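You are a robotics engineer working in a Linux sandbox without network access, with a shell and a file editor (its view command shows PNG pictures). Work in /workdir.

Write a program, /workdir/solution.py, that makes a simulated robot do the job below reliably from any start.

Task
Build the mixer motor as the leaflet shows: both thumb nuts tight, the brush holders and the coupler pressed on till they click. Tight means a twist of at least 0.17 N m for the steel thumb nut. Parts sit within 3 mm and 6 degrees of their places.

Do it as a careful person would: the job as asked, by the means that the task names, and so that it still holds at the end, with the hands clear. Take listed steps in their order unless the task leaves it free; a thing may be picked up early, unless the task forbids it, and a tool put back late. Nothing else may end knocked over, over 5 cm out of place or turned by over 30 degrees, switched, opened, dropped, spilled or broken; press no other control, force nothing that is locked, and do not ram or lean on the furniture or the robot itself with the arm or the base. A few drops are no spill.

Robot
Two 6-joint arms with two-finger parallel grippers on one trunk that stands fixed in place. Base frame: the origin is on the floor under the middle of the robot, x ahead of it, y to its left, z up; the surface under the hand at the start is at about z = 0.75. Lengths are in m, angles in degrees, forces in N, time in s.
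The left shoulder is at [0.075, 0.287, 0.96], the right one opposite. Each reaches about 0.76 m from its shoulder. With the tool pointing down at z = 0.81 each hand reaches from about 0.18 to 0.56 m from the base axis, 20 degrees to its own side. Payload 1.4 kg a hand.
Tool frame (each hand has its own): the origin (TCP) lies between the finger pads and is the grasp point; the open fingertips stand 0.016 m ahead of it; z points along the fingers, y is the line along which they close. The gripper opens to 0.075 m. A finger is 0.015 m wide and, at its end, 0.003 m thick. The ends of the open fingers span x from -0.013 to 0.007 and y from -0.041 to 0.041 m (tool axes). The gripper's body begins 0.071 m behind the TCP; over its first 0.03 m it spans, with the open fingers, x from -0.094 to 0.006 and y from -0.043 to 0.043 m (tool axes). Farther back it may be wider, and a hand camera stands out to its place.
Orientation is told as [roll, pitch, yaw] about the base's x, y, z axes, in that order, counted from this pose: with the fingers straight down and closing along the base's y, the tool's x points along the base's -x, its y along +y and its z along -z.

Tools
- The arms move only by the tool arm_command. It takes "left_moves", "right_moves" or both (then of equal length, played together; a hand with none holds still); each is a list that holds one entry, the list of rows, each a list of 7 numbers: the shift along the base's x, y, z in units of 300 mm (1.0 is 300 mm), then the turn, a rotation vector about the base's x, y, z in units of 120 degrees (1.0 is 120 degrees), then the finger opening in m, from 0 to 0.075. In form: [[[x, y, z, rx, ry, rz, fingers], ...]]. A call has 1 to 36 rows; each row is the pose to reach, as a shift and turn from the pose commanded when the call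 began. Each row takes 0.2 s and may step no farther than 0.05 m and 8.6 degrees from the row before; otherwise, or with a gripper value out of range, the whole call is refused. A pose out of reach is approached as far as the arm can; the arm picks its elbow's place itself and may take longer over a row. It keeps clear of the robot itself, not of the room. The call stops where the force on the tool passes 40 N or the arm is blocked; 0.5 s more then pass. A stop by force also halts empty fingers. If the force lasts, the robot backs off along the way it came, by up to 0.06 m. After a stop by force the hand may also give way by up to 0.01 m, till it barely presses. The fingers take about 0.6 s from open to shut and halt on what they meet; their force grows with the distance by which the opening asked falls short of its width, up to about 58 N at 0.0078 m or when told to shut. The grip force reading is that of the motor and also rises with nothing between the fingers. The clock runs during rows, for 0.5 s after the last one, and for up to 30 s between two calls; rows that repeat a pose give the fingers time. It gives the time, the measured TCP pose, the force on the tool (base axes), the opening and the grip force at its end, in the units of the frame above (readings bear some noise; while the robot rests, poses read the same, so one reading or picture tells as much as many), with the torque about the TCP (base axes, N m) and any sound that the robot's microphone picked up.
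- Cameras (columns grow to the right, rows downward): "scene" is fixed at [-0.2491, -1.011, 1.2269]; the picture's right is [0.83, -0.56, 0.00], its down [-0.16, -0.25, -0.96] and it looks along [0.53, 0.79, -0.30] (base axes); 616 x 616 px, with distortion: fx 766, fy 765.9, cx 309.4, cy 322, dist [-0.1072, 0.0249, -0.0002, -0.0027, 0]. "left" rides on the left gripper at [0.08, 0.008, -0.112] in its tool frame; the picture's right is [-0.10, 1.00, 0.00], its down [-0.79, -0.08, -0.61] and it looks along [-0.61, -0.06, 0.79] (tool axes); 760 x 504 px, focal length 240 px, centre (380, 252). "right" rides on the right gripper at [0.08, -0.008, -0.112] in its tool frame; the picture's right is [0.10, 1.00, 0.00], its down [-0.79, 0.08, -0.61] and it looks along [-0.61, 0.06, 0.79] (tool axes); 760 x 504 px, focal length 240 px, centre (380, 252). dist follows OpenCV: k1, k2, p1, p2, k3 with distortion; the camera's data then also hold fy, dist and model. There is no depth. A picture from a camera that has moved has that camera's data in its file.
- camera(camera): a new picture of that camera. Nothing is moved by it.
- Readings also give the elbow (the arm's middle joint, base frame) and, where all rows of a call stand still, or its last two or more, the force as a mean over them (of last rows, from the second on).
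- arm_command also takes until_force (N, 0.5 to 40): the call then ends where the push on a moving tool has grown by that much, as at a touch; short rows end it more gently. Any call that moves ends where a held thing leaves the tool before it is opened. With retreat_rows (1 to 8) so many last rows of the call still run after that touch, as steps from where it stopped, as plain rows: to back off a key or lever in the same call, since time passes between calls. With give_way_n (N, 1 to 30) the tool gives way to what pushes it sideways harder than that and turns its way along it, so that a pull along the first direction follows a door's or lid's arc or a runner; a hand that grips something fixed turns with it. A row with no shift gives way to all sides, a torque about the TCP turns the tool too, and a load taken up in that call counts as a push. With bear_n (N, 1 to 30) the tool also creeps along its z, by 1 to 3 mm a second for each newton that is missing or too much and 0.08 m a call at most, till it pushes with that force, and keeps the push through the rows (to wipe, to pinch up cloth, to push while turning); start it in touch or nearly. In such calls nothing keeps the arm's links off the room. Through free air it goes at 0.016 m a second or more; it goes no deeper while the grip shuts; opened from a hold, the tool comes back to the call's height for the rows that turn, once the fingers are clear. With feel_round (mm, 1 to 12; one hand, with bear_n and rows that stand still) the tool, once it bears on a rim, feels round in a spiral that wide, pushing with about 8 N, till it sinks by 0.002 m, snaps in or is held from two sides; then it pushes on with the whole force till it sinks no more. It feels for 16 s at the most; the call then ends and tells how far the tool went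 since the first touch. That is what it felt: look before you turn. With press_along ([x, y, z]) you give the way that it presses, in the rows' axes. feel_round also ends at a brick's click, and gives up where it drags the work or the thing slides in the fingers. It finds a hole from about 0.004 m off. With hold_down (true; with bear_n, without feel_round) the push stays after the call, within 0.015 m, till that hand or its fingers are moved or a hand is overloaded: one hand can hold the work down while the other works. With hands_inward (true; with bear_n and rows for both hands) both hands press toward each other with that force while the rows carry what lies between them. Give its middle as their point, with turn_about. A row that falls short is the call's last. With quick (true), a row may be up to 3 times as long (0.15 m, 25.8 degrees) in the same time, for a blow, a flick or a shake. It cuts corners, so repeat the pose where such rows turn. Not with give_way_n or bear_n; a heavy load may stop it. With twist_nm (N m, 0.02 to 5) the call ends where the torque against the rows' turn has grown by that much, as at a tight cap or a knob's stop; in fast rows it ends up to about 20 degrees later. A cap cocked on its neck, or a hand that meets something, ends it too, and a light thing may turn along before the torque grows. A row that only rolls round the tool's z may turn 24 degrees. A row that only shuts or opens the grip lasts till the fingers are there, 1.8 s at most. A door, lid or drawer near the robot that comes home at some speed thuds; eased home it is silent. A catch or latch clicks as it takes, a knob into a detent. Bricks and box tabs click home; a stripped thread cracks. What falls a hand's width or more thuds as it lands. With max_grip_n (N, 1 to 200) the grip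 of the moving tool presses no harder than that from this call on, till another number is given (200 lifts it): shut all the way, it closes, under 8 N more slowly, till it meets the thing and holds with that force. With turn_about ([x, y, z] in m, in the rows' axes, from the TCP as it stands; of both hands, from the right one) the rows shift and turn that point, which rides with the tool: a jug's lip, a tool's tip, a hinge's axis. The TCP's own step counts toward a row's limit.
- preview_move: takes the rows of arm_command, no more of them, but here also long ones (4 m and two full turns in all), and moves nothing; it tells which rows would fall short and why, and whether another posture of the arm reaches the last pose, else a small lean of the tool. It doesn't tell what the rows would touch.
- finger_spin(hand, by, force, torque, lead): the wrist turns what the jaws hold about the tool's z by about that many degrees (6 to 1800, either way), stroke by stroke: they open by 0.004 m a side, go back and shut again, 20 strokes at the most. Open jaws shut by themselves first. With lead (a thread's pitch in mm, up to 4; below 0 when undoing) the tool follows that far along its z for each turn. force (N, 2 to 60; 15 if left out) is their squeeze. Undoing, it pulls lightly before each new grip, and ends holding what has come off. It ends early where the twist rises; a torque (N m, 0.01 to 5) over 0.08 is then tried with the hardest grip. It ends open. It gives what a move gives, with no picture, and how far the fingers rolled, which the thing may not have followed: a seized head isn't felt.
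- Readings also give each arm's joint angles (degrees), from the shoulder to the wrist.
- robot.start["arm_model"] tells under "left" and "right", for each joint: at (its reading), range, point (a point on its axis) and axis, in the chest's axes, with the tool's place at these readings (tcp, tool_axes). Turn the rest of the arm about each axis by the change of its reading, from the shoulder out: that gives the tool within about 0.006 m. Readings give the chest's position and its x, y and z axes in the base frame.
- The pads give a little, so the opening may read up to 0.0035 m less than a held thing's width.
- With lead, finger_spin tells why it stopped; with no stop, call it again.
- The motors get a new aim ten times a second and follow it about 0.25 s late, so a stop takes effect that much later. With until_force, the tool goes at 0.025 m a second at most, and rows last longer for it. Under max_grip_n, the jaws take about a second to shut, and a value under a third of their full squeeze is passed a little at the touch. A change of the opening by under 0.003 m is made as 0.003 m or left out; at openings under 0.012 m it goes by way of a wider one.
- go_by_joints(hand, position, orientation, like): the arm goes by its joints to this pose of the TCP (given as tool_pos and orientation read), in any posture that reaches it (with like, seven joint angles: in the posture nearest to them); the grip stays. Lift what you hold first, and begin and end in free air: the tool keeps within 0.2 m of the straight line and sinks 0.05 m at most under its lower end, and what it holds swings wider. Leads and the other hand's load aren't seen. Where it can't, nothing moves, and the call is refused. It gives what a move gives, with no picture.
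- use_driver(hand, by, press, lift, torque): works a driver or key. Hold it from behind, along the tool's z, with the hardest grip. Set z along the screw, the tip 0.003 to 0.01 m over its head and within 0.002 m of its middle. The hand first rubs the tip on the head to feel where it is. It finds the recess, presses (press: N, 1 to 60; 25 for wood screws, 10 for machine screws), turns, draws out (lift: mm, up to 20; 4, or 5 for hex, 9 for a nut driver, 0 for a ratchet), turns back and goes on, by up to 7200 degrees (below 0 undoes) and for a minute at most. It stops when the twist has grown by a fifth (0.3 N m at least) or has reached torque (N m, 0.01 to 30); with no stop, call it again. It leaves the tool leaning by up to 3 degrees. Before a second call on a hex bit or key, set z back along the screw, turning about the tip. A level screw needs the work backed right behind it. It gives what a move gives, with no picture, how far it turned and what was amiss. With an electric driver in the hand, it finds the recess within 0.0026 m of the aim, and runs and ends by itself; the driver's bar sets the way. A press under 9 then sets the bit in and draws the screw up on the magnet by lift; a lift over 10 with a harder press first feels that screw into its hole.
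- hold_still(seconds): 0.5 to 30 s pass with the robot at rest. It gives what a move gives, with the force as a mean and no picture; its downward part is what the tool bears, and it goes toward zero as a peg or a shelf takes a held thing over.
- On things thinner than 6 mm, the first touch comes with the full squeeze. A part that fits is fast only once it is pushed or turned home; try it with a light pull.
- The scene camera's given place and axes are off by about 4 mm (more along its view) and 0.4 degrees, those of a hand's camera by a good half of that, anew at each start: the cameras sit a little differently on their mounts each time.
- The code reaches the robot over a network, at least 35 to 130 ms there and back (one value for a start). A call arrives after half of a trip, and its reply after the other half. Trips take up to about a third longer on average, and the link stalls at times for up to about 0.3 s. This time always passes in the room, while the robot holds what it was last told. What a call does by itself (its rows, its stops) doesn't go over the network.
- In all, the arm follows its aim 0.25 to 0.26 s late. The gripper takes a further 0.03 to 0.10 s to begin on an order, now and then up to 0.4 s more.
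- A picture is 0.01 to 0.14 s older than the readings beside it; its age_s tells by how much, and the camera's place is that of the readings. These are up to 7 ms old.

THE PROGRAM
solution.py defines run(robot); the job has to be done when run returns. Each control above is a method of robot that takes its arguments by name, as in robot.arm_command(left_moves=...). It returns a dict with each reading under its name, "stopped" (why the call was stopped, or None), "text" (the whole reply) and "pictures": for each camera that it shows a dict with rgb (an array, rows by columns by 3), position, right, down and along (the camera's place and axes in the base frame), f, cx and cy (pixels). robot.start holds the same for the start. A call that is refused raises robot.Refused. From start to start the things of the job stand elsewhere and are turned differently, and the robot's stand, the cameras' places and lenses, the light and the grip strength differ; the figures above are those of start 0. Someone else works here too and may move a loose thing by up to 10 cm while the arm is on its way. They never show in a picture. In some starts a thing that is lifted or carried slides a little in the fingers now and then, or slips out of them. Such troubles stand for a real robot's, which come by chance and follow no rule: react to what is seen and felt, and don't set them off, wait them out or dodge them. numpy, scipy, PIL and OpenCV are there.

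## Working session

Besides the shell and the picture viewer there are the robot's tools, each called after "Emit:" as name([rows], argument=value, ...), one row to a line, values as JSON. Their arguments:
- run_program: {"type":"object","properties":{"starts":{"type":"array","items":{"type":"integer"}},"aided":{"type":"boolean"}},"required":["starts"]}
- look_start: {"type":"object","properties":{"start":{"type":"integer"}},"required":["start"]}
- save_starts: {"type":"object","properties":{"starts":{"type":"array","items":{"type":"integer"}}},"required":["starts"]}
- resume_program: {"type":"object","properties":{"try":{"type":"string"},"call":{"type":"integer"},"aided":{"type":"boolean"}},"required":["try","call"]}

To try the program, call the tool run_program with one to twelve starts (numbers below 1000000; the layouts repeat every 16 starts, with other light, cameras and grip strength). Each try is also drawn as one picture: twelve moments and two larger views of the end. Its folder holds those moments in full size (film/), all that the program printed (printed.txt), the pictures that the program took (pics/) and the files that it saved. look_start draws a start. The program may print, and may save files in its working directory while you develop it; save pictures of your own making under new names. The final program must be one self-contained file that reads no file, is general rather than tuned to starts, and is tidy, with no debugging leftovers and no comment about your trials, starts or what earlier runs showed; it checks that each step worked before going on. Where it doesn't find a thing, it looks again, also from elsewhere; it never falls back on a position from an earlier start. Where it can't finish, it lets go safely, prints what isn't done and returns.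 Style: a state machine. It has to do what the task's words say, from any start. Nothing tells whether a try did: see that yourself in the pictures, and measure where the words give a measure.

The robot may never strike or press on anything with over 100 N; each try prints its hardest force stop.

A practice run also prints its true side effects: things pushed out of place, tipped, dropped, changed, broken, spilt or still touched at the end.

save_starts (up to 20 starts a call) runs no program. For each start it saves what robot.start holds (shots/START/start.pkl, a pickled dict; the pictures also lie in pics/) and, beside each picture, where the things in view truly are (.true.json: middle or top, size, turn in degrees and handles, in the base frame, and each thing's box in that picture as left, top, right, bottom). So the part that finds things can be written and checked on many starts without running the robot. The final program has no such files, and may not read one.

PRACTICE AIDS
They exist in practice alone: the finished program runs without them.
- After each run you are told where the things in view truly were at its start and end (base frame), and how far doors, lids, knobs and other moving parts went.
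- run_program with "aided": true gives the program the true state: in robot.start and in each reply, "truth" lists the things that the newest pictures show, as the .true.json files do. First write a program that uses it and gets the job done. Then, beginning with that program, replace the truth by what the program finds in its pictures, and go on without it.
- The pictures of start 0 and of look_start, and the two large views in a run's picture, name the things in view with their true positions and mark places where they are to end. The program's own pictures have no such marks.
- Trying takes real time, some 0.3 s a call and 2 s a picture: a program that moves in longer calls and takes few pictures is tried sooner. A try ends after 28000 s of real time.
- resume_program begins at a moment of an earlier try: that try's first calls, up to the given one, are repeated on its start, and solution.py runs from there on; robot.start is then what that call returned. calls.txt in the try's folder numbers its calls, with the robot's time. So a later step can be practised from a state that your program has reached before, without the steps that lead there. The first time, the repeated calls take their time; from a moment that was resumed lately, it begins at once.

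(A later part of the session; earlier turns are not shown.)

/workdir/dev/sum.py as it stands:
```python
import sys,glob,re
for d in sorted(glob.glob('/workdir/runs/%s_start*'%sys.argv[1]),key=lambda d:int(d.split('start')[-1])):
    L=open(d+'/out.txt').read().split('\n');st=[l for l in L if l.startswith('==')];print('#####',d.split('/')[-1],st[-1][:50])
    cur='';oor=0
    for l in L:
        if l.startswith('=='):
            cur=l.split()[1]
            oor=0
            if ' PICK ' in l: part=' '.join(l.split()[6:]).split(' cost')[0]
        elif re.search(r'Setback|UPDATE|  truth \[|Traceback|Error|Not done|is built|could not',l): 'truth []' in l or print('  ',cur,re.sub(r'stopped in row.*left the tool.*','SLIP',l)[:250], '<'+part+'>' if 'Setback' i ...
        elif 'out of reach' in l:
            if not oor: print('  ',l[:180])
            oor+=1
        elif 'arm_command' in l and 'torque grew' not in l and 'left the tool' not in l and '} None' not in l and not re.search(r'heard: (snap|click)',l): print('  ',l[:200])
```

Emit:
run_program(starts=[112,113,114,115], aided=true)

```text
start 112: the program ran to its end; ended at 1508 s after 838 calls; force stops 0; side effects: none; picture: runs/043_start112/film.png
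truly, at the start (base frame, m): motor frame middle [0.485, 0.047, 0.804], turned -96.0 degrees; ball bearing middle [0.401, 0.122, 0.755], turned -180.0 degrees; ball bearing middle [0.455, -0.065, 0.755], turned 107.0 degrees; long brass pillar middle [0.404, -0.007, 0.769], turned -178.0 degrees; short blue pillar middle [0.454, -0.191, 0.76], turned 66.0 degrees; long brass pillar middle [0.342, -0.148, 0.769], turned 108.0 degrees; short blue pillar middle [0.314, -0.271, 0.76], turned -60.0 degrees; stator middle [0.366, 0.348, 0.766], turned 129.0 degrees; armature middle [0.5, -0.132, 0.811], turned 93.0 degrees; bearing bridge middle [0.484, 0.2, 0.756], turned 164.0 degrees; cooling fan middle [0.486, 0.377, 0.759], turned 145.0 degrees; brush holder middle [0.593, -0.06, 0.758], turned -5.0 degrees; steel thumb nut middle [0.417, -0.36, 0.757], turned 46.0 degrees; brush holder middle [0.435, -0.288, 0.758], turned 20.0 degrees; steel thumb nut middle [0.36, -0.049, 0.757], turned -161.0 degrees; black coupler middle [0.579, 0.05, 0.759], turned 145.0 degrees
truly, at the end (base frame, m): motor frame middle [0.398, 0.043, 0.804], turned -120.0 degrees; ball bearing middle [0.399, 0.044, 0.855], turned -166.0 degrees; ball bearing middle [0.398, 0.043, 0.774], turned -179.0 degrees; long brass pillar middle [0.379, 0.009, 0.783], turned -137.0 degrees; short blue pillar middle [0.379, 0.009, 0.832], turned 51.0 degrees; long brass pillar middle [0.419, 0.078, 0.783], turned 114.0 degrees; short blue pillar middle [0.419, 0.078, 0.832], turned -56.0 degrees; stator middle [0.399, 0.044, 0.812], turned 60.0 degrees; armature middle [0.398, 0.043, 0.83], turned 138.0 degrees; bearing bridge middle [0.399, 0.044, 0.848], turned -120.0 degrees; cooling fan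 middle [0.399, 0.043, 0.869], turned 150.0 degrees; brush holder middle [0.422, 0.029, 0.782], turned -120.0 degrees; steel thumb nut middle [0.418, 0.078, 0.857], turned 83.0 degrees; brush holder middle [0.374, 0.058, 0.782], turned -120.0 degrees; steel thumb nut middle [0.378, 0.009, 0.857], turned 106.0 degrees; black coupler middle [0.399, 0.043, 0.888], turned 125.0 degrees
end State.END left 0 t 1508.3 calls 838 real 1668 MB 401

start 113: the program ran to its end; ended at 1519 s after 872 calls; force stops 0; side effects: none; picture: runs/043_start113/film.png
truly, at the start (base frame, m): motor frame middle [0.529, -0.022, 0.804], turned 167.0 degrees; ball bearing middle [0.399, 0.271, 0.755], turned -171.0 degrees; ball bearing middle [0.581, 0.128, 0.755], turned -88.0 degrees; long brass pillar middle [0.619, -0.279, 0.769], turned 1.0 degrees; short blue pillar middle [0.408, -0.398, 0.76], turned -12.0 degrees; long brass pillar middle [0.429, -0.119, 0.769], turned 81.0 degrees; short blue pillar middle [0.402, -0.001, 0.76], turned 80.0 degrees; stator middle [0.474, 0.169, 0.766], turned -113.0 degrees; armature middle [0.467, -0.357, 0.811], turned 171.0 degrees; bearing bridge middle [0.427, 0.382, 0.756], turned 2.0 degrees; cooling fan middle [0.341, 0.041, 0.759], turned -66.0 degrees; brush holder middle [0.483, -0.269, 0.758], turned 138.0 degrees; steel thumb nut middle [0.446, -0.16, 0.757], turned 106.0 degrees; brush holder middle [0.6, -0.231, 0.758], turned -122.0 degrees; steel thumb nut middle [0.393, -0.239, 0.757], turned -35.0 degrees; black coupler middle [0.592, 0.268, 0.759], turned -148.0 degrees
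truly, at the end (base frame, m): motor frame middle [0.414, -0.08, 0.804], turned -171.0 degrees; ball bearing middle [0.413, -0.08, 0.774], turned 158.0 degrees; ball bearing middle [0.413, -0.08, 0.855], turned -120.0 degrees; long brass pillar middle [0.453, -0.075, 0.783], turned 12.0 degrees; short blue pillar middle [0.452, -0.074, 0.832], turned -9.0 degrees; long brass pillar middle [0.375, -0.086, 0.783], turned 104.0 degrees; short blue pillar middle [0.374, -0.086, 0.832], turned 77.0 degrees; stator middle [0.414, -0.08, 0.812], turned -171.0 degrees; armature middle [0.414, -0.08, 0.829], turned -173.0 degrees; bearing bridge middle [0.413, -0.08, 0.848], turned -172.0 degrees; cooling fan middle [0.414, -0.08, 0.869], turned -84.0 degrees; brush holder middle [0.418, -0.108, 0.783], turned -171.0 degrees; steel thumb nut middle [0.374, -0.086, 0.857], turned -124.0 degrees; steel thumb nut middle [0.453, -0.074, 0.857], turned 78.0 degrees; black coupler middle [0.414, -0.08, 0.888], turned -180.0 degrees; peg board middle [0.545, -0.225, 0.761], turned -90.0 degrees
end State.END left 0 t 1518.5 calls 872 real 1739 MB 398

start 114: the program ran to its end; ended at 2617 s after 1534 calls; force stops 0; side effects: mx coupler is still touched; picture: runs/043_start114/film.png
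truly, at the start (base frame, m): motor frame middle [0.41, 0.037, 0.804], turned -96.0 degrees; ball bearing middle [0.447, 0.344, 0.755], turned 143.0 degrees; ball bearing middle [0.234, -0.092, 0.755], turned -29.0 degrees; long brass pillar middle [0.486, 0.206, 0.769], turned -89.0 degrees; short blue pillar middle [0.334, 0.023, 0.76], turned 97.0 degrees; long brass pillar middle [0.254, -0.004, 0.769], turned -25.0 degrees; short blue pillar middle [0.272, -0.297, 0.76], turned 68.0 degrees; stator middle [0.236, 0.163, 0.766], turned 111.0 degrees; armature middle [0.374, -0.083, 0.811], turned -154.0 degrees; bearing bridge middle [0.402, 0.19, 0.756], turned 15.0 degrees; cooling fan middle [0.338, 0.374, 0.759], turned 93.0 degrees; brush holder middle [0.462, -0.356, 0.758], turned -41.0 degrees; steel thumb nut middle [0.495, 0.061, 0.757], turned -114.0 degrees; brush holder middle [0.368, -0.302, 0.758], turned -130.0 degrees; steel thumb nut middle [0.273, -0.172, 0.757], turned -178.0 degrees; black coupler middle [0.324, 0.29, 0.759], turned 113.0 degrees
truly, at the end (base frame, m): motor frame middle [0.371, 0.045, 0.804], turned -121.0 degrees; ball bearing middle [0.372, 0.045, 0.855], turned 153.0 degrees; ball bearing middle [0.372, 0.045, 0.774], turned 179.0 degrees; long brass pillar middle [0.392, 0.079, 0.783], turned -76.0 degrees; short blue pillar middle [0.392, 0.078, 0.832], turned 82.0 degrees; long brass pillar middle [0.351, 0.01, 0.783], turned 5.0 degrees; short blue pillar middle [0.351, 0.011, 0.832], turned 38.0 degrees; stator middle [0.371, 0.046, 0.812], turned 59.0 degrees; armature middle [0.372, 0.045, 0.829], turned -110.0 degrees; bearing bridge middle [0.372, 0.045, 0.848], turned 59.0 degrees; cooling fan middle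 [0.372, 0.045, 0.869], turned 93.0 degrees; brush holder middle [0.347, 0.059, 0.782], turned 60.0 degrees; steel thumb nut middle [0.351, 0.01, 0.857], turned -11.0 degrees; brush holder middle [0.395, 0.03, 0.783], turned -121.0 degrees; steel thumb nut middle [0.391, 0.079, 0.857], turned 172.0 degrees; black coupler middle [0.373, 0.046, 0.9], turned -67.0 degrees
end State.FINISH left 1 t 2616.4 calls 1534 real 3359 MB 426

start 115: the program ran to its end; ended at 1646 s after 955 calls; force stops 0; side effects: none; picture: runs/043_start115/film.png
truly, at the start (base frame, m): motor frame middle [0.455, -0.031, 0.804], turned -84.0 degrees; ball bearing middle [0.391, 0.082, 0.755], turned 142.0 degrees; ball bearing middle [0.324, 0.063, 0.755], turned -69.0 degrees; long brass pillar middle [0.565, -0.241, 0.769], turned 42.0 degrees; short blue pillar middle [0.323, -0.125, 0.76], turned -21.0 degrees; long brass pillar middle [0.279, -0.122, 0.769], turned -111.0 degrees; short blue pillar middle [0.536, 0.011, 0.76], turned -49.0 degrees; stator middle [0.34, -0.032, 0.766], turned -110.0 degrees; armature middle [0.321, -0.299, 0.811], turned 93.0 degrees; bearing bridge middle [0.407, 0.196, 0.756], turned 149.0 degrees; cooling fan middle [0.43, 0.321, 0.759], turned 113.0 degrees; brush holder middle [0.477, 0.107, 0.758], turned 69.0 degrees; steel thumb nut middle [0.396, -0.23, 0.757], turned -135.0 degrees; brush holder middle [0.429, -0.138, 0.758], turned 128.0 degrees; steel thumb nut middle [0.484, -0.413, 0.757], turned 52.0 degrees; black coupler middle [0.28, 0.195, 0.759], turned 46.0 degrees
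truly, at the end (base frame, m): motor frame middle [0.384, -0.026, 0.804], turned -61.0 degrees; ball bearing middle [0.384, -0.026, 0.855], turned 149.0 degrees; ball bearing middle [0.384, -0.026, 0.774], turned 106.0 degrees; long brass pillar middle [0.365, 0.009, 0.783], turned 81.0 degrees; short blue pillar middle [0.403, -0.061, 0.832], turned -104.0 degrees; long brass pillar middle [0.404, -0.061, 0.783], turned -137.0 degrees; short blue pillar middle [0.364, 0.009, 0.832], turned -83.0 degrees; stator middle [0.384, -0.026, 0.812], turned -61.0 degrees; armature middle [0.384, -0.026, 0.829], turned 44.0 degrees; bearing bridge middle [0.383, -0.026, 0.848], turned 119.0 degrees; cooling fan middle [0.384, -0.025, 0.869], turned 40.0 degrees; brush holder middle [0.409, -0.012, 0.782], turned 119.0 degrees; brush holder middle [0.36, -0.04, 0.782], turned 119.0 degrees; steel thumb nut middle [0.365, 0.009, 0.857], turned 136.0 degrees; black coupler middle [0.384, -0.026, 0.888], turned -103.0 degrees; peg board middle [0.495, -0.225, 0.761], turned -90.0 degrees
end State.END left 0 t 1646.3 calls 955 real 1972 MB 402
```

```bash
cd /workdir; python3 dev/sum.py 043 | cut -c1-250; grep -h "FORCED" runs/043_*/out.txt | cut -c1-200
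```

```text
##### 043_start112 == #835 FINISH t=1502 real=1666 cpu=95 
   #54 Setback in PICK: the bearing is not where it was <bearing left pitch 0 pinch 0>
   #58    #68 UPDATE lost [] found [('bearing', array([0.4 , 0.22, 0.75]), (0,0))] missing [] 
   #123    #133 UPDATE lost [] found [('bearing', array([ 0.44, -0.1 ,  0.76]), (0,0))] missing [] 
   #184    #196 UPDATE lost [] found [('brush holder', array([ 0.36, -0.08,  0.76]), (0,0))] missing [] 
   #372    #382 UPDATE lost [] found [('blue pillar', array([ 0.41, -0.2 ,  0.76]), (0,0))] missing [] 
   #443    #453 UPDATE lost [] found [('bridge', array([0.51, 0.21, 0.76]), (0,0))] missing [] 
   #489    #499 UPDATE lost [] found [('thumb nut', array([ 0.38, -0.09,  0.76]), (0,0))] missing [] 
   #835 The motor is built. 
##### 043_start113 == #869 FINISH t=1512 real=1736 cpu=112 
   #199    #209 UPDATE lost [] found [('brush holder', array([0.4 , 0.02, 0.76]), (0,0))] missing [] 
   #333    #344 UPDATE lost [] found [('brass pillar', array([ 0.42, -0.21,  0.77]), (0,0))] missing [] 
   #398    #408 UPDATE lost [] found [('stator', array([0.46, 0.19, 0.77]), (0,0))] missing [] 
   #795    #803 UPDATE lost [] found [('fan', array([0.34, 0.  , 0.76]), (0,0))] missing [] 
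   #835    #845 UPDATE lost [] found [('coupler', array([0.58, 0.23, 0.76]), (0,0))] missing [] 
   #869 The motor is built. 
##### 043_start114 == #1534 FINISH t=2616 real=3359 cpu=200 
   #52 Setback in PICK: the blue pillar is not where it was <blue pillar right pitch 0 pinch 0>
   #58    #70 UPDATE lost [] found [('blue pillar', array([ 0.3 , -0.03,  0.76]), (0,0))] missing [] 
   #99    #108 UPDATE lost [] found [('bearing', array([ 0.23, -0.05,  0.75]), (0,0))] missing [] 
   #240    #248 UPDATE lost [] found [('brass pillar', array([0.23, 0.03, 0.77]), (0,0))] missing [] 
   #363    #373 UPDATE lost [] found [('blue pillar', array([0.28, 0.01, 0.76]), (0,0))] missing [] 
   #457    #466 UPDATE lost [] found [('thumb nut', array([0.48, 0.02, 0.76]), (0,0))] missing [] 
   #760    #768 UPDATE lost [] found [('coupler', array([0.28, 0.29, 0.76]), (180,18))] missing [] 
   #818 Setback in INSERT: the coupler does not go in <coupler left pitch 0 pinch 0>
   #868 Setback in INSERT: the coupler does not go in <coupler left pitch 0 pinch 0>
   #912 Setback in INSERT: the coupler does not go in <coupler left pitch 0 pinch 0>
   #963    #988 UPDATE lost [] found [] missing ['coupler'] 
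   #989 Setback in INSERT: the coupler does not go in <coupler left pitch 0 pinch 0>
   #1035 Setback in INSERT: the coupler does not go in <coupler left pitch 0 pinch 0>
   #1084 Setback in INSERT: the coupler does not go in <coupler left pitch 0 pinch 0>
   #1137 Setback in INSERT: the coupler does not go in <coupler left pitch 0 pinch 0>
   #1186    #1210 UPDATE lost [] found [] missing ['coupler'] 
   #1212 Setback in INSERT: the coupler does not go in <coupler left pitch 0 pinch 0>
   #1257 Setback in INSERT: the coupler does not go in <coupler left pitch 0 pinch 0>
   #1301 Setback in INSERT: the coupler does not go in <coupler left pitch 0 pinch 0>
   #1345 Setback in INSERT: the coupler does not go in <coupler left pitch 0 pinch 0>
   #1393    #1417 UPDATE lost [] found [] missing ['coupler'] 
   #1418 Setback in INSERT: the coupler does not go in <coupler left pitch 0 pinch 0>
   #1483 Setback in INSERT: the coupler does not go in <coupler right pitch -4 pinch 0>
##### 043_start115 == #952 FINISH t=1641 real=1969 cpu=125 
   #163    #173 UPDATE lost [] found [('brush holder', array([0.29, 0.16, 0.76]), (0,0))] missing [] 
   #375    #385 UPDATE lost [] found [('blue pillar', array([ 0.33, -0.16,  0.76]), (0,0))] missing [] 
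   #438    #448 UPDATE lost [] found [('bridge', array([0.39, 0.19, 0.76]), (0,0))] missing [] 
   #488    #498 UPDATE lost [] found [('thumb nut', array([ 0.46, -0.38,  0.76]), (0,0))] missing [] 
   #773    #783 UPDATE lost [] found [('fan', array([0.39, 0.3 , 0.76]), (0,0))] missing [] 
   #811 Setback in INSERT: the coupler does not go in <coupler left pitch -8 pinch 0>
   #868 Setback in INSERT: the coupler does not go in <coupler left pitch -8 pinch 0>
   #952 The motor is built. 
   FORCED SHOVE bearing [ 0.46 -0.07  0.75] 2s ('right', array([-0.01, -0.05,  0.  ]), array([ 0.,  0., -1.]), np.float64(1.0732132861076895))
   FORCED SHOVE brush holder [ 0.32 -0.1   0.76] 1s ('left', array([0.05, 0.01, 0.  ]), array([ 0.,  0., -1.]), np.float64(1.5705915417217085))
   FORCED SHOVE blue pillar [ 0.46 -0.19  0.76] 2s ('right', array([-0.05, -0.01,  0.  ]), array([ 0.,  0., -1.]), np.float64(1.0312505783793238))
   FORCED SHOVE bridge [0.48 0.2  0.76] 1s ('left', array([0.05, 0.01, 0.  ]), array([ 0.,  0., -1.]), np.float64(1.0184232247581833))
   FORCED SHOVE thumb nut [ 0.36 -0.05  0.76] 1s ('right', array([ 0.03, -0.04,  0.  ]), array([ 0.22,  0.13, -0.97]), np.float64(1.4460931888933304))
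   FORCED SHOVE brush holder [0.44 0.03 0.76] 1s ('left', array([-0.04, -0.03,  0.  ]), array([ 0.,  0., -1.]), np.float64(1.1327289081145253))
   FORCED SHOVE brass pillar [ 0.39 -0.18  0.77] 3s ('right', array([ 0.04, -0.04,  0.  ]), array([ 0.,  0., -1.]), np.float64(1.96992813674817))
   FORCED SHOVE stator [0.47 0.17 0.77] 0s ('left', array([-0.02,  0.04,  0.  ]), array([ 0.,  0., -1.]), np.float64(1.0368834046298105))
   FORCED SHOVE fan [0.34 0.04 0.76] 1s ('right', array([-0.  , -0.05,  0.  ]), array([ 0.,  0., -1.]), np.float64(1.0535067977752786))
   FORCED SHOVE coupler [0.59 0.27 0.76] 0s ('left', array([-0.01, -0.05,  0.  ]), array([ 0.25, -0.07, -0.97]), np.float64(1.4593626134000905))
   FORCED SHOVE bearing [ 0.23 -0.09  0.75] 1s ('left', array([0.  , 0.05, 0.  ]), array([ 0.,  0., -1.]), np.float64(1.0426205688340824))
   FORCED SHOVE brass pillar [ 0.25 -0.    0.77] 5s ('left', array([-0.02,  0.04,  0.  ]), array([ 0.,  0., -1.]), np.float64(1.0313657928743192))
   FORCED SHOVE blue pillar [ 0.3  -0.03  0.76] 4s ('left', array([-0.02,  0.04,  0.  ]), array([ 0.,  0., -1.]), np.float64(1.0318454308359593))
   FORCED SHOVE thumb nut [0.49 0.06 0.76] 1s ('left', array([-0.01, -0.05,  0.  ]), array([ 0.,  0., -1.]), np.float64(1.2783571720921163))
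   FORCED SHOVE coupler [0.32 0.29 0.76] 1s ('left', array([-0.05,  0.  ,  0.  ]), array([ 0.,  0., -1.]), np.float64(1.0314387551146242))
   FORCED SHOVE brush holder [0.34 0.14 0.76] 1s ('left', array([-0.05,  0.01,  0.  ]), array([ 0.,  0., -1.]), np.float64(1.0326694772269638))
   FORCED SHOVE blue pillar [ 0.32 -0.12  0.76] 3s ('right', array([ 0.01, -0.05,  0.  ]), array([ 0.,  0., -1.]), np.float64(1.142527694136324))
   FORCED SHOVE bridge [0.41 0.2  0.76] 1s ('left', array([-0.05,  0.  ,  0.  ]), array([ 0.,  0., -1.]), np.float64(1.0021063657886635))
   FORCED SHOVE thumb nut [ 0.48 -0.41  0.76] 0s ('right', array([-0.02,  0.04,  0.  ]), array([ 0.,  0., -1.]), np.float64(1.0723996786441339))
   FORCED SHOVE fan [0.43 0.32 0.76] 0s ('left', array([-0.04, -0.03,  0.  ]), array([ 0.,  0., -1.]), np.float64(1.0406468940293858))
```

```bash
cd /workdir; awk '/^== #7[45][0-9] /{p=1} /^== #868 /{p=0} p' runs/043_start114/out.txt | cut -c1-230 | head -120
```

```text
== #746 RELEASE t=1397 real=1563 cpu=122 
   #747 fingers 64.0 -> 63.7 0.2
   #749 motor match 0.43 shift [ 0.02  0.26 -0.01  0.04  0.03  0.31] part at None None
   #749 FITTED fan 1 match 0.38 [ 0.37 -0.07  2.81]  fan (-1.4 0.3 z0 110.0) t0 y-150
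   TRUTH frame [0.371, 0.045] -121.0 t0: fan (-1.4 0.3 z0 110.0) t0 y-150
== #749 PLAN t=1400 real=1567 cpu=123 
== #749 PICK t=1400 real=1568 cpu=123 coupler left pitch 0 pinch 0 cost 0.7 (array([0.32, 0.29, 0.76]), (0,0)) -> (0, 0, 129)
   FORCED SHOVE coupler [0.32 0.29 0.76] 1s ('left', array([-0.05,  0.  ,  0.  ]), array([ 0.,  0., -1.]), np.float64(1.0314387551146242))
   #750 fingers 6.0 -> 6.9 0.1
   #752 SEEN coupler match 0.63 shift [ 0.13 -0.08 -0.35  0.01  0.05  2.56] truth-est [-0.43  0.18  0.08]
   #754 arrive miss [-0.84  0.41 -0.11 -0.27 -0.12  0.18]
   #755 arrive miss [-1.   -1.   -0.13 -0.27 -0.02 -0.02]
   #756 work () at 16.093582410918543 miss [-4.69 -0.93  2.61  0.09  0.66 -0.03] F [2.6 0.5 1. ]
   #757 work () at 17.389881626300166 miss [ 0.73 -0.73  1.31  0.03 -0.04 -0.02] F [-0.7 -0.5  0. ]
   #758 work () at 36.31688621829903 miss [ 2.21 -0.73  3.07  0.03 -0.4  -0.1 ] F [ 1.5  0.3 -0.3]
   #759 work () at 57.786984149575005 miss [ 3.15 -0.23  3.22  0.03 -0.5   0.  ] F [-0.1  0.1 -2.1]
   #760 fingers 30.0 -> 29.9 0.1
== #760 FIND t=1418 real=1579 cpu=124 
   #768 UPDATE lost [] found [('coupler', array([0.28, 0.29, 0.76]), (180,18))] missing []
      truth []
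== #768 PLAN t=1431 real=1589 cpu=124 
== #768 PICK t=1431 real=1590 cpu=126 coupler right pitch 48 pinch 1 cost 21.1 (array([0.28, 0.29, 0.76]), (180,18)) -> (array([ 0.32, -0.23,  0.77]), (90,15))
   #771 SEEN coupler match 0.57 shift [ 2.02 -0.64  0.05  0.02 -0.02 -0.01] truth-est [-1.77  1.24  0.02]
   #773 arrive miss [ 1.99 -0.45  0.   -0.06 -0.32  0.07]
   #778 arrive miss [-0.72 -0.45 -0.29 -0.05  0.01 -0.06]
   #779 fingers 21.0 -> 29.0 44.4
   #779 TAKEN miss [-0.33 -0.13  0.49  0.1   0.18 -0.04] truth-est [-1.06  0.32  1.02]
== #780 BRING t=1452 real=1601 cpu=126 
== #782 SET_DOWN t=1460 real=1608 cpu=126 
   #783 load match 0.60 shift [ 0.13 -0.05 -0.02  0.02 -1.46 -0.02] truth-est [ 0.58 -0.36 -0.56]
   #789 fingers 48.0 -> 47.8 0.1
   #791 SEEN coupler match 0.49 shift [-0.7  -0.62 -0.01 -0.04 -0.02  0.41] truth-est [ 0.4  -1.02  0.02]
== #791 PLAN t=1467 real=1615 cpu=126 
== #791 PICK t=1467 real=1616 cpu=127 coupler left pitch -40 pinch 0 cost 10.6 (array([ 0.32, -0.23,  0.76]), (90,15)) -> (array([0.24, 0.22, 0.76]), (0,0))
   #794 SEEN coupler match 0.51 shift [ 1.19 -0.32 -0.02  0.08  0.05 -0.69] truth-est [-0.89 -0.75  0.02]
   #795 arrive miss [ 0.03 -1.11 -1.23  0.14 -0.47 -0.03]
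   #798 arrive miss [-0.15  0.01  0.12  0.13 -0.09 -0.01]
   #799 fingers 21.0 -> 28.8 53.7
   #799 TAKEN miss [ 0.05  0.21  0.13  0.13 -0.09 -0.01] truth-est [1.25 0.33 0.02]
== #800 BRING t=1484 real=1628 cpu=127 
== #801 SET_DOWN t=1491 real=1634 cpu=127 
   #802 load match 0.50 shift [-0.68  0.13 -0.82  0.01  1.05  0.01] truth-est [ 0.7  -0.15 -2.16]
   #808 fingers 48.0 -> 47.6 0.1
   #810 SEEN coupler match 0.27 shift [ 0.76  0.7   0.66  0.    0.01 -0.36] truth-est [-0.84 -1.28 -0.66]
== #810 PLAN t=1497 real=1640 cpu=128 
== #810 PICK t=1497 real=1641 cpu=128 coupler left pitch 0 pinch 0 cost 0.7 (array([0.24, 0.22, 0.76]), (0,0)) -> (0, 0, 129)
   #812 SEEN coupler match 0.53 shift [ 0.49 -1.43 -0.58 -0.03 -0.03  0.17] truth-est [-1.33  0.14 -0.07]
   #813 arrive miss [-1.77 -0.31 -0.17  0.15  0.25  0.02]
   #815 arrive miss [-0.04 -0.17 -0.32  0.11  0.17  0.12]
   #816 fingers 21.0 -> 28.8 43.6
   #816 TAKEN miss [ 0.74 -0.38  0.32  0.27 -0.14  0.12] truth-est [-1.28  1.23 -0.07]
== #817 BRING t=1505 real=1646 cpu=128 
== #818 INSERT t=1510 real=1650 cpu=128 
   #819 load match 0.72 shift [-0.25  0.22  0.23  0.01 -1.25  0.  ] truth-est [-0.27 -0.37 -0.45]
   #819 motor match 0.52 shift [-1.18 -1.17  0.5  -0.03  0.07  0.12] part at [  2.52  -0.08 155.52]  coupler (-0.9 -0.5 z0 155.0) t180 y-48
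   #821 arrive miss [-0.06 -0.43 -1.14  0.04  0.29 -0.05]
   #822 load match 0.72 shift [ 0.1  -0.04 -0.01  0.    0.23 -0.  ] truth-est [-0.18 -0.74 -0.08]
   #822 motor match 0.51 shift [ 0.39  0.76 -0.16  0.    0.11  0.15] part at [ -0.67   0.26 149.31]  coupler (1.4 -0.3 z0 149.0) t179 y-49
   #823 work (0.002,) at [ -2.38  -1.56 141.09] miss [ 0.08  2.5  -8.09  1.04  0.66  0.19] F [0.  0.7 4. ]
   #824 load match 0.61 shift [-0.1  -0.02  0.12 -0.01 -0.12 -0.  ] truth-est [0.12 0.49 0.27]
   #824 motor match 0.54 shift [-0.89 -1.16 -0.09  0.05 -0.16 -0.27] part at [ -0.52  -2.08 141.06]  coupler (1.7 1.0 z0 141.0) t178 y-48
   #825 work () at [ -1.15   0.99 154.99] miss [ 1.24  0.37  4.01  0.31 -0.55 -0.14] F [-2.7  2.  -1.7]
   #826 arrive miss [-0.    0.62  0.75  0.52 -0.2  -0.16]
   #827 load match 0.70 shift [-0.01  0.04 -0.03  0.   -0.06  0.  ] truth-est [-0.37 -0.17  0.05]
   #827 motor match 0.54 shift [ 0.54  0.35  0.05 -0.31  0.03 -0.09] part at [ -2.01  -0.39 147.21]  coupler (2.7 -0.7 z0 147.0) t179 y-48
   #828 work (0.002,) at [ -1.88  -1.05 141.01] miss [-0.31  2.3  -8.01  0.85  0.44  0.23] F [-1.8  0.8  3.9]
   #829 load match 0.60 shift [-0.01 -0.   -0.02  0.   -0.02  0.  ] truth-est [-0.94 -1.03  0.24]
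   #829 motor match 0.52 shift [ 0.83  1.14 -0.33  0.16  0.2   0.18] part at [ -3.2   -0.3  141.36]  coupler (3.6 -0.2 z0 141.0) t178 y-49
   #830 work () at [ -2.42  -0.54 158.21] miss [ 0.66  2.21  0.78  0.44 -0.33  0.34] F [-0.2 -0.5  0.1]
   #834 arrive miss [ 0.52  0.12  1.25 -0.05 -0.12  0.14]
   #835 load match 0.69 shift [ 0.07  0.01 -0.03 -0.    0.07 -0.  ] truth-est [ 0.17 -0.63 -0.18]
   #835 motor match 0.52 shift [-0.66 -0.36  0.79  0.08 -0.06  0.05] part at [  0.46   0.05 145.99]  coupler (0.0 0.0 z0 146.0) t179 y-49
   #836 work (0.0025,) at [  1.32  -1.15 140.87] miss [-1.3   0.67 -7.86  0.78  0.76  0.05] F [-1.5  0.6  2.7]
   #837 load match 0.64 shift [ 0.04 -0.01 -0.01 -0.    0.06 -0.  ] truth-est [-0.12 -0.85 -0.05]
   #837 motor match 0.51 shift [ 0.05 -0.03 -0.11  0.03 -0.06 -0.07] part at [  1.42  -1.17 140.98]  coupler (-0.5 0.9 z0 141.0) t178 y-49
   #838 work () at [  0.77   0.4  159.32] miss [-0.16 -0.97 -0.33  0.29 -0.34  0.02] F [ 0.1 -0.2 -0.7]
   #841 arrive miss [ 0.05 -0.11  0.05 -0.06  0.15  0.1 ]
   #842 load match 0.73 shift [-0.09  0.02  0.04  0.01 -0.06  0.  ] truth-est [ 0.48 -0.28  0.01]
   #842 motor match 0.51 shift [-0.58 -0.88 -0.26 -0.15  0.06 -0.11] part at [  0.85  -0.04 148.18]  coupler (0.0 0.0 z0 148.0) t179 y-49
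   #843 work (0.003,) at [ -0.65  -1.36 141.19] miss [-1.02  2.09 -8.19  0.8   0.9  -0.03] F [0.4 0.  4.8]
   #844 load match 0.63 shift [ 0.03  0.   -0.02 -0.01 -0.02 -0.  ] truth-est [-0.74 -1.45 -0.03]
   #844 motor match 0.53 shift [ 0.97  1.38 -0.21  0.38 -0.03  0.15] part at [ -1.54  -0.8  141.44]  coupler (3.1 0.7 z0 141.0) t178 y-49
   #845 work () at [ -0.45   0.93 155.98] miss [ 1.02 -0.1   3.02 -0.02 -0.04 -0.26] F [-0.4  0.3 -0.8]
   #846 arrive miss [ 0.56  0.92 -0.99 -0.1   0.17 -0.17]
   #847 load match 0.71 shift [ 0.01 -0.   -0.    0.01  0.02  0.  ] truth-est [ 0.54 -0.06  0.41]
   #847 motor match 0.49 shift [-0.82 -1.09  0.24 -0.3  -0.12 -0.17] part at [ -0.17  -0.84 148.75]  coupler (0.9 0.5 z0 149.0) t179 y-48
   #848 work (0.002,) at [  0.34  -1.34 140.99] miss [-1.39  1.83 -7.99  0.59  0.75 -0.06] F [-0.2  0.   2.7]
   #849 load match 0.61 shift [-0.02 -0.01  0.03 -0.01 -0.04 -0.  ] truth-est [-1.07 -0.4   0.21]
   #849 motor match 0.51 shift [ 0.83  0.73 -0.33 -0.07  0.15  0.09] part at [ -1.04  -0.78 141.28]  coupler (1.4 -0.3 z0 141.0) t179 y-49
   #850 work () at [ -0.66   0.07 156.54] miss [ 0.41  0.58  2.46 -0.14  0.01  0.06] F [-0.5  0.1 -0.6]
   #851 arrive miss [-0.88  1.29  0.13  0.07  0.22  0.05]
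   #852 load match 0.72 shift [ 0.1  -0.03 -0.07  0.01  0.15  0.  ] truth-est [-0.97 -1.25  0.55]
   #852 motor match 0.53 shift [ 0.42  0.05  0.38 -0.04  0.03  0.18] part at [ -1.12  -1.14 147.56]  coupler (1.7 1.0 z0 148.0) t179 y-49
   #853 work (0.0035,) at [  0.03  -1.58 141.09] miss [-1.4   2.57 -8.09  0.84  0.72  0.02] F [-0.3 -0.1  2.4]
   #854 load match 0.62 shift [-0.02 -0.02  0.06 -0.01 -0.03 -0.  ] truth-est [ 0.15 -0.11  0.08]
   #854 motor match 0.56 shift [-0.92 -0.17 -0.05  0.16  0.08 -0.18] part at [  0.91  -1.92 141.1 ]  coupler (-1.0 1.7 z0 141.0) t178 y-48
   #855 work () at [  0.34   0.82 158.02] miss [ 0.45 -0.79  0.98  0.22 -0.25 -0.23] F [-3.9  2.9 -0.7]
   #856 arrive miss [ 0.64  0.05 -0.24  0.29 -0.03 -0.14]
   #857 load match 0.72 shift [-0.08  0.04 -0.01  0.01 -0.13  0.  ] truth-est [-0.26 -0.11 -0.09]
   #857 motor match 0.54 shift [ 0.04 -0.23 -0.02 -0.01 -0.08  0.07] part at [ -0.13   0.46 148.27]  coupler (0.5 -0.9 z0 148.0) t179 y-49
   #858 work (0.0025,) at [ -0.07  -0.42 140.87] miss [-1.11  2.09 -7.87  0.68  0.63 -0.08] F [0.  0.5 4.2]
   #859 load match 0.66 shift [-0.02 -0.01  0.04 -0.01 -0.02 -0.  ] truth-est [ 0.06 -0.8   0.35]
   #859 motor match 0.55 shift [-0.01  0.12 -0.2   0.13  0.13  0.03] part at [ -0.05  -0.05 141.04]  coupler (0.9 0.5 z0 141.0) t178 y-49
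   #860 work () at [ -0.14   1.08 156.78] miss [ 0.93 -0.52  2.21  0.23 -0.22 -0.02] F [-2.5  2.1 -0.9]
   #861 arrive miss [ 0.22  0.35 -0.21  0.3  -0.01 -0.03]
   #862 load match 0.72 shift [ 0.06 -0.01 -0.06  0.01  0.09  0.  ] truth-est [ 0.18 -0.27  0.12]
   #862 motor match 0.52 shift [-0.22 -0.18  0.52 -0.08 -0.04 -0.  ] part at [ -0.44  -0.33 147.75]  coupler (0.9 0.5 z0 148.0) t178 y-49
   #863 work (0.004,) at [ -0.02  -1.24 140.77] miss [-1.8   2.35 -7.77  0.78  0.53 -0.25] F [-0.1 -0.2  3.7]
   #864 load match 0.61 shift [-0.05  0.01  0.06 -0.   -0.05 -0.  ] truth-est [-0.71 -0.29  0.17]
   #864 motor match 0.54 shift [ 0.34  0.39 -0.49 -0.09  0.01  0.03] part at [ -0.7   -1.24 141.19]  coupler (0.9 0.5 z0 141.0) t178 y-48
Setback in INSERT: the coupler does not go in
== #864 RECOVER t=1576 real=1760 cpu=132 
   #865 work () at [ -1.13  -0.52 159.17] miss [ 0.53  0.17  4.01 -0.49 -0.64  0.12] F [-1.1  1.3 -0.6]
   #866 work () at [ -0.96  -0.42 159.38] miss [ 0.53 -0.03  3.81 -0.49 -0.64  0.02] F [-0.2  0.1  0.1]
== #866 FIND t=1579 real=1763 cpu=132 
== #866 PLAN t=1579 real=1763 cpu=132 
== #866 BRING t=1579 real=1763 cpu=132 
```

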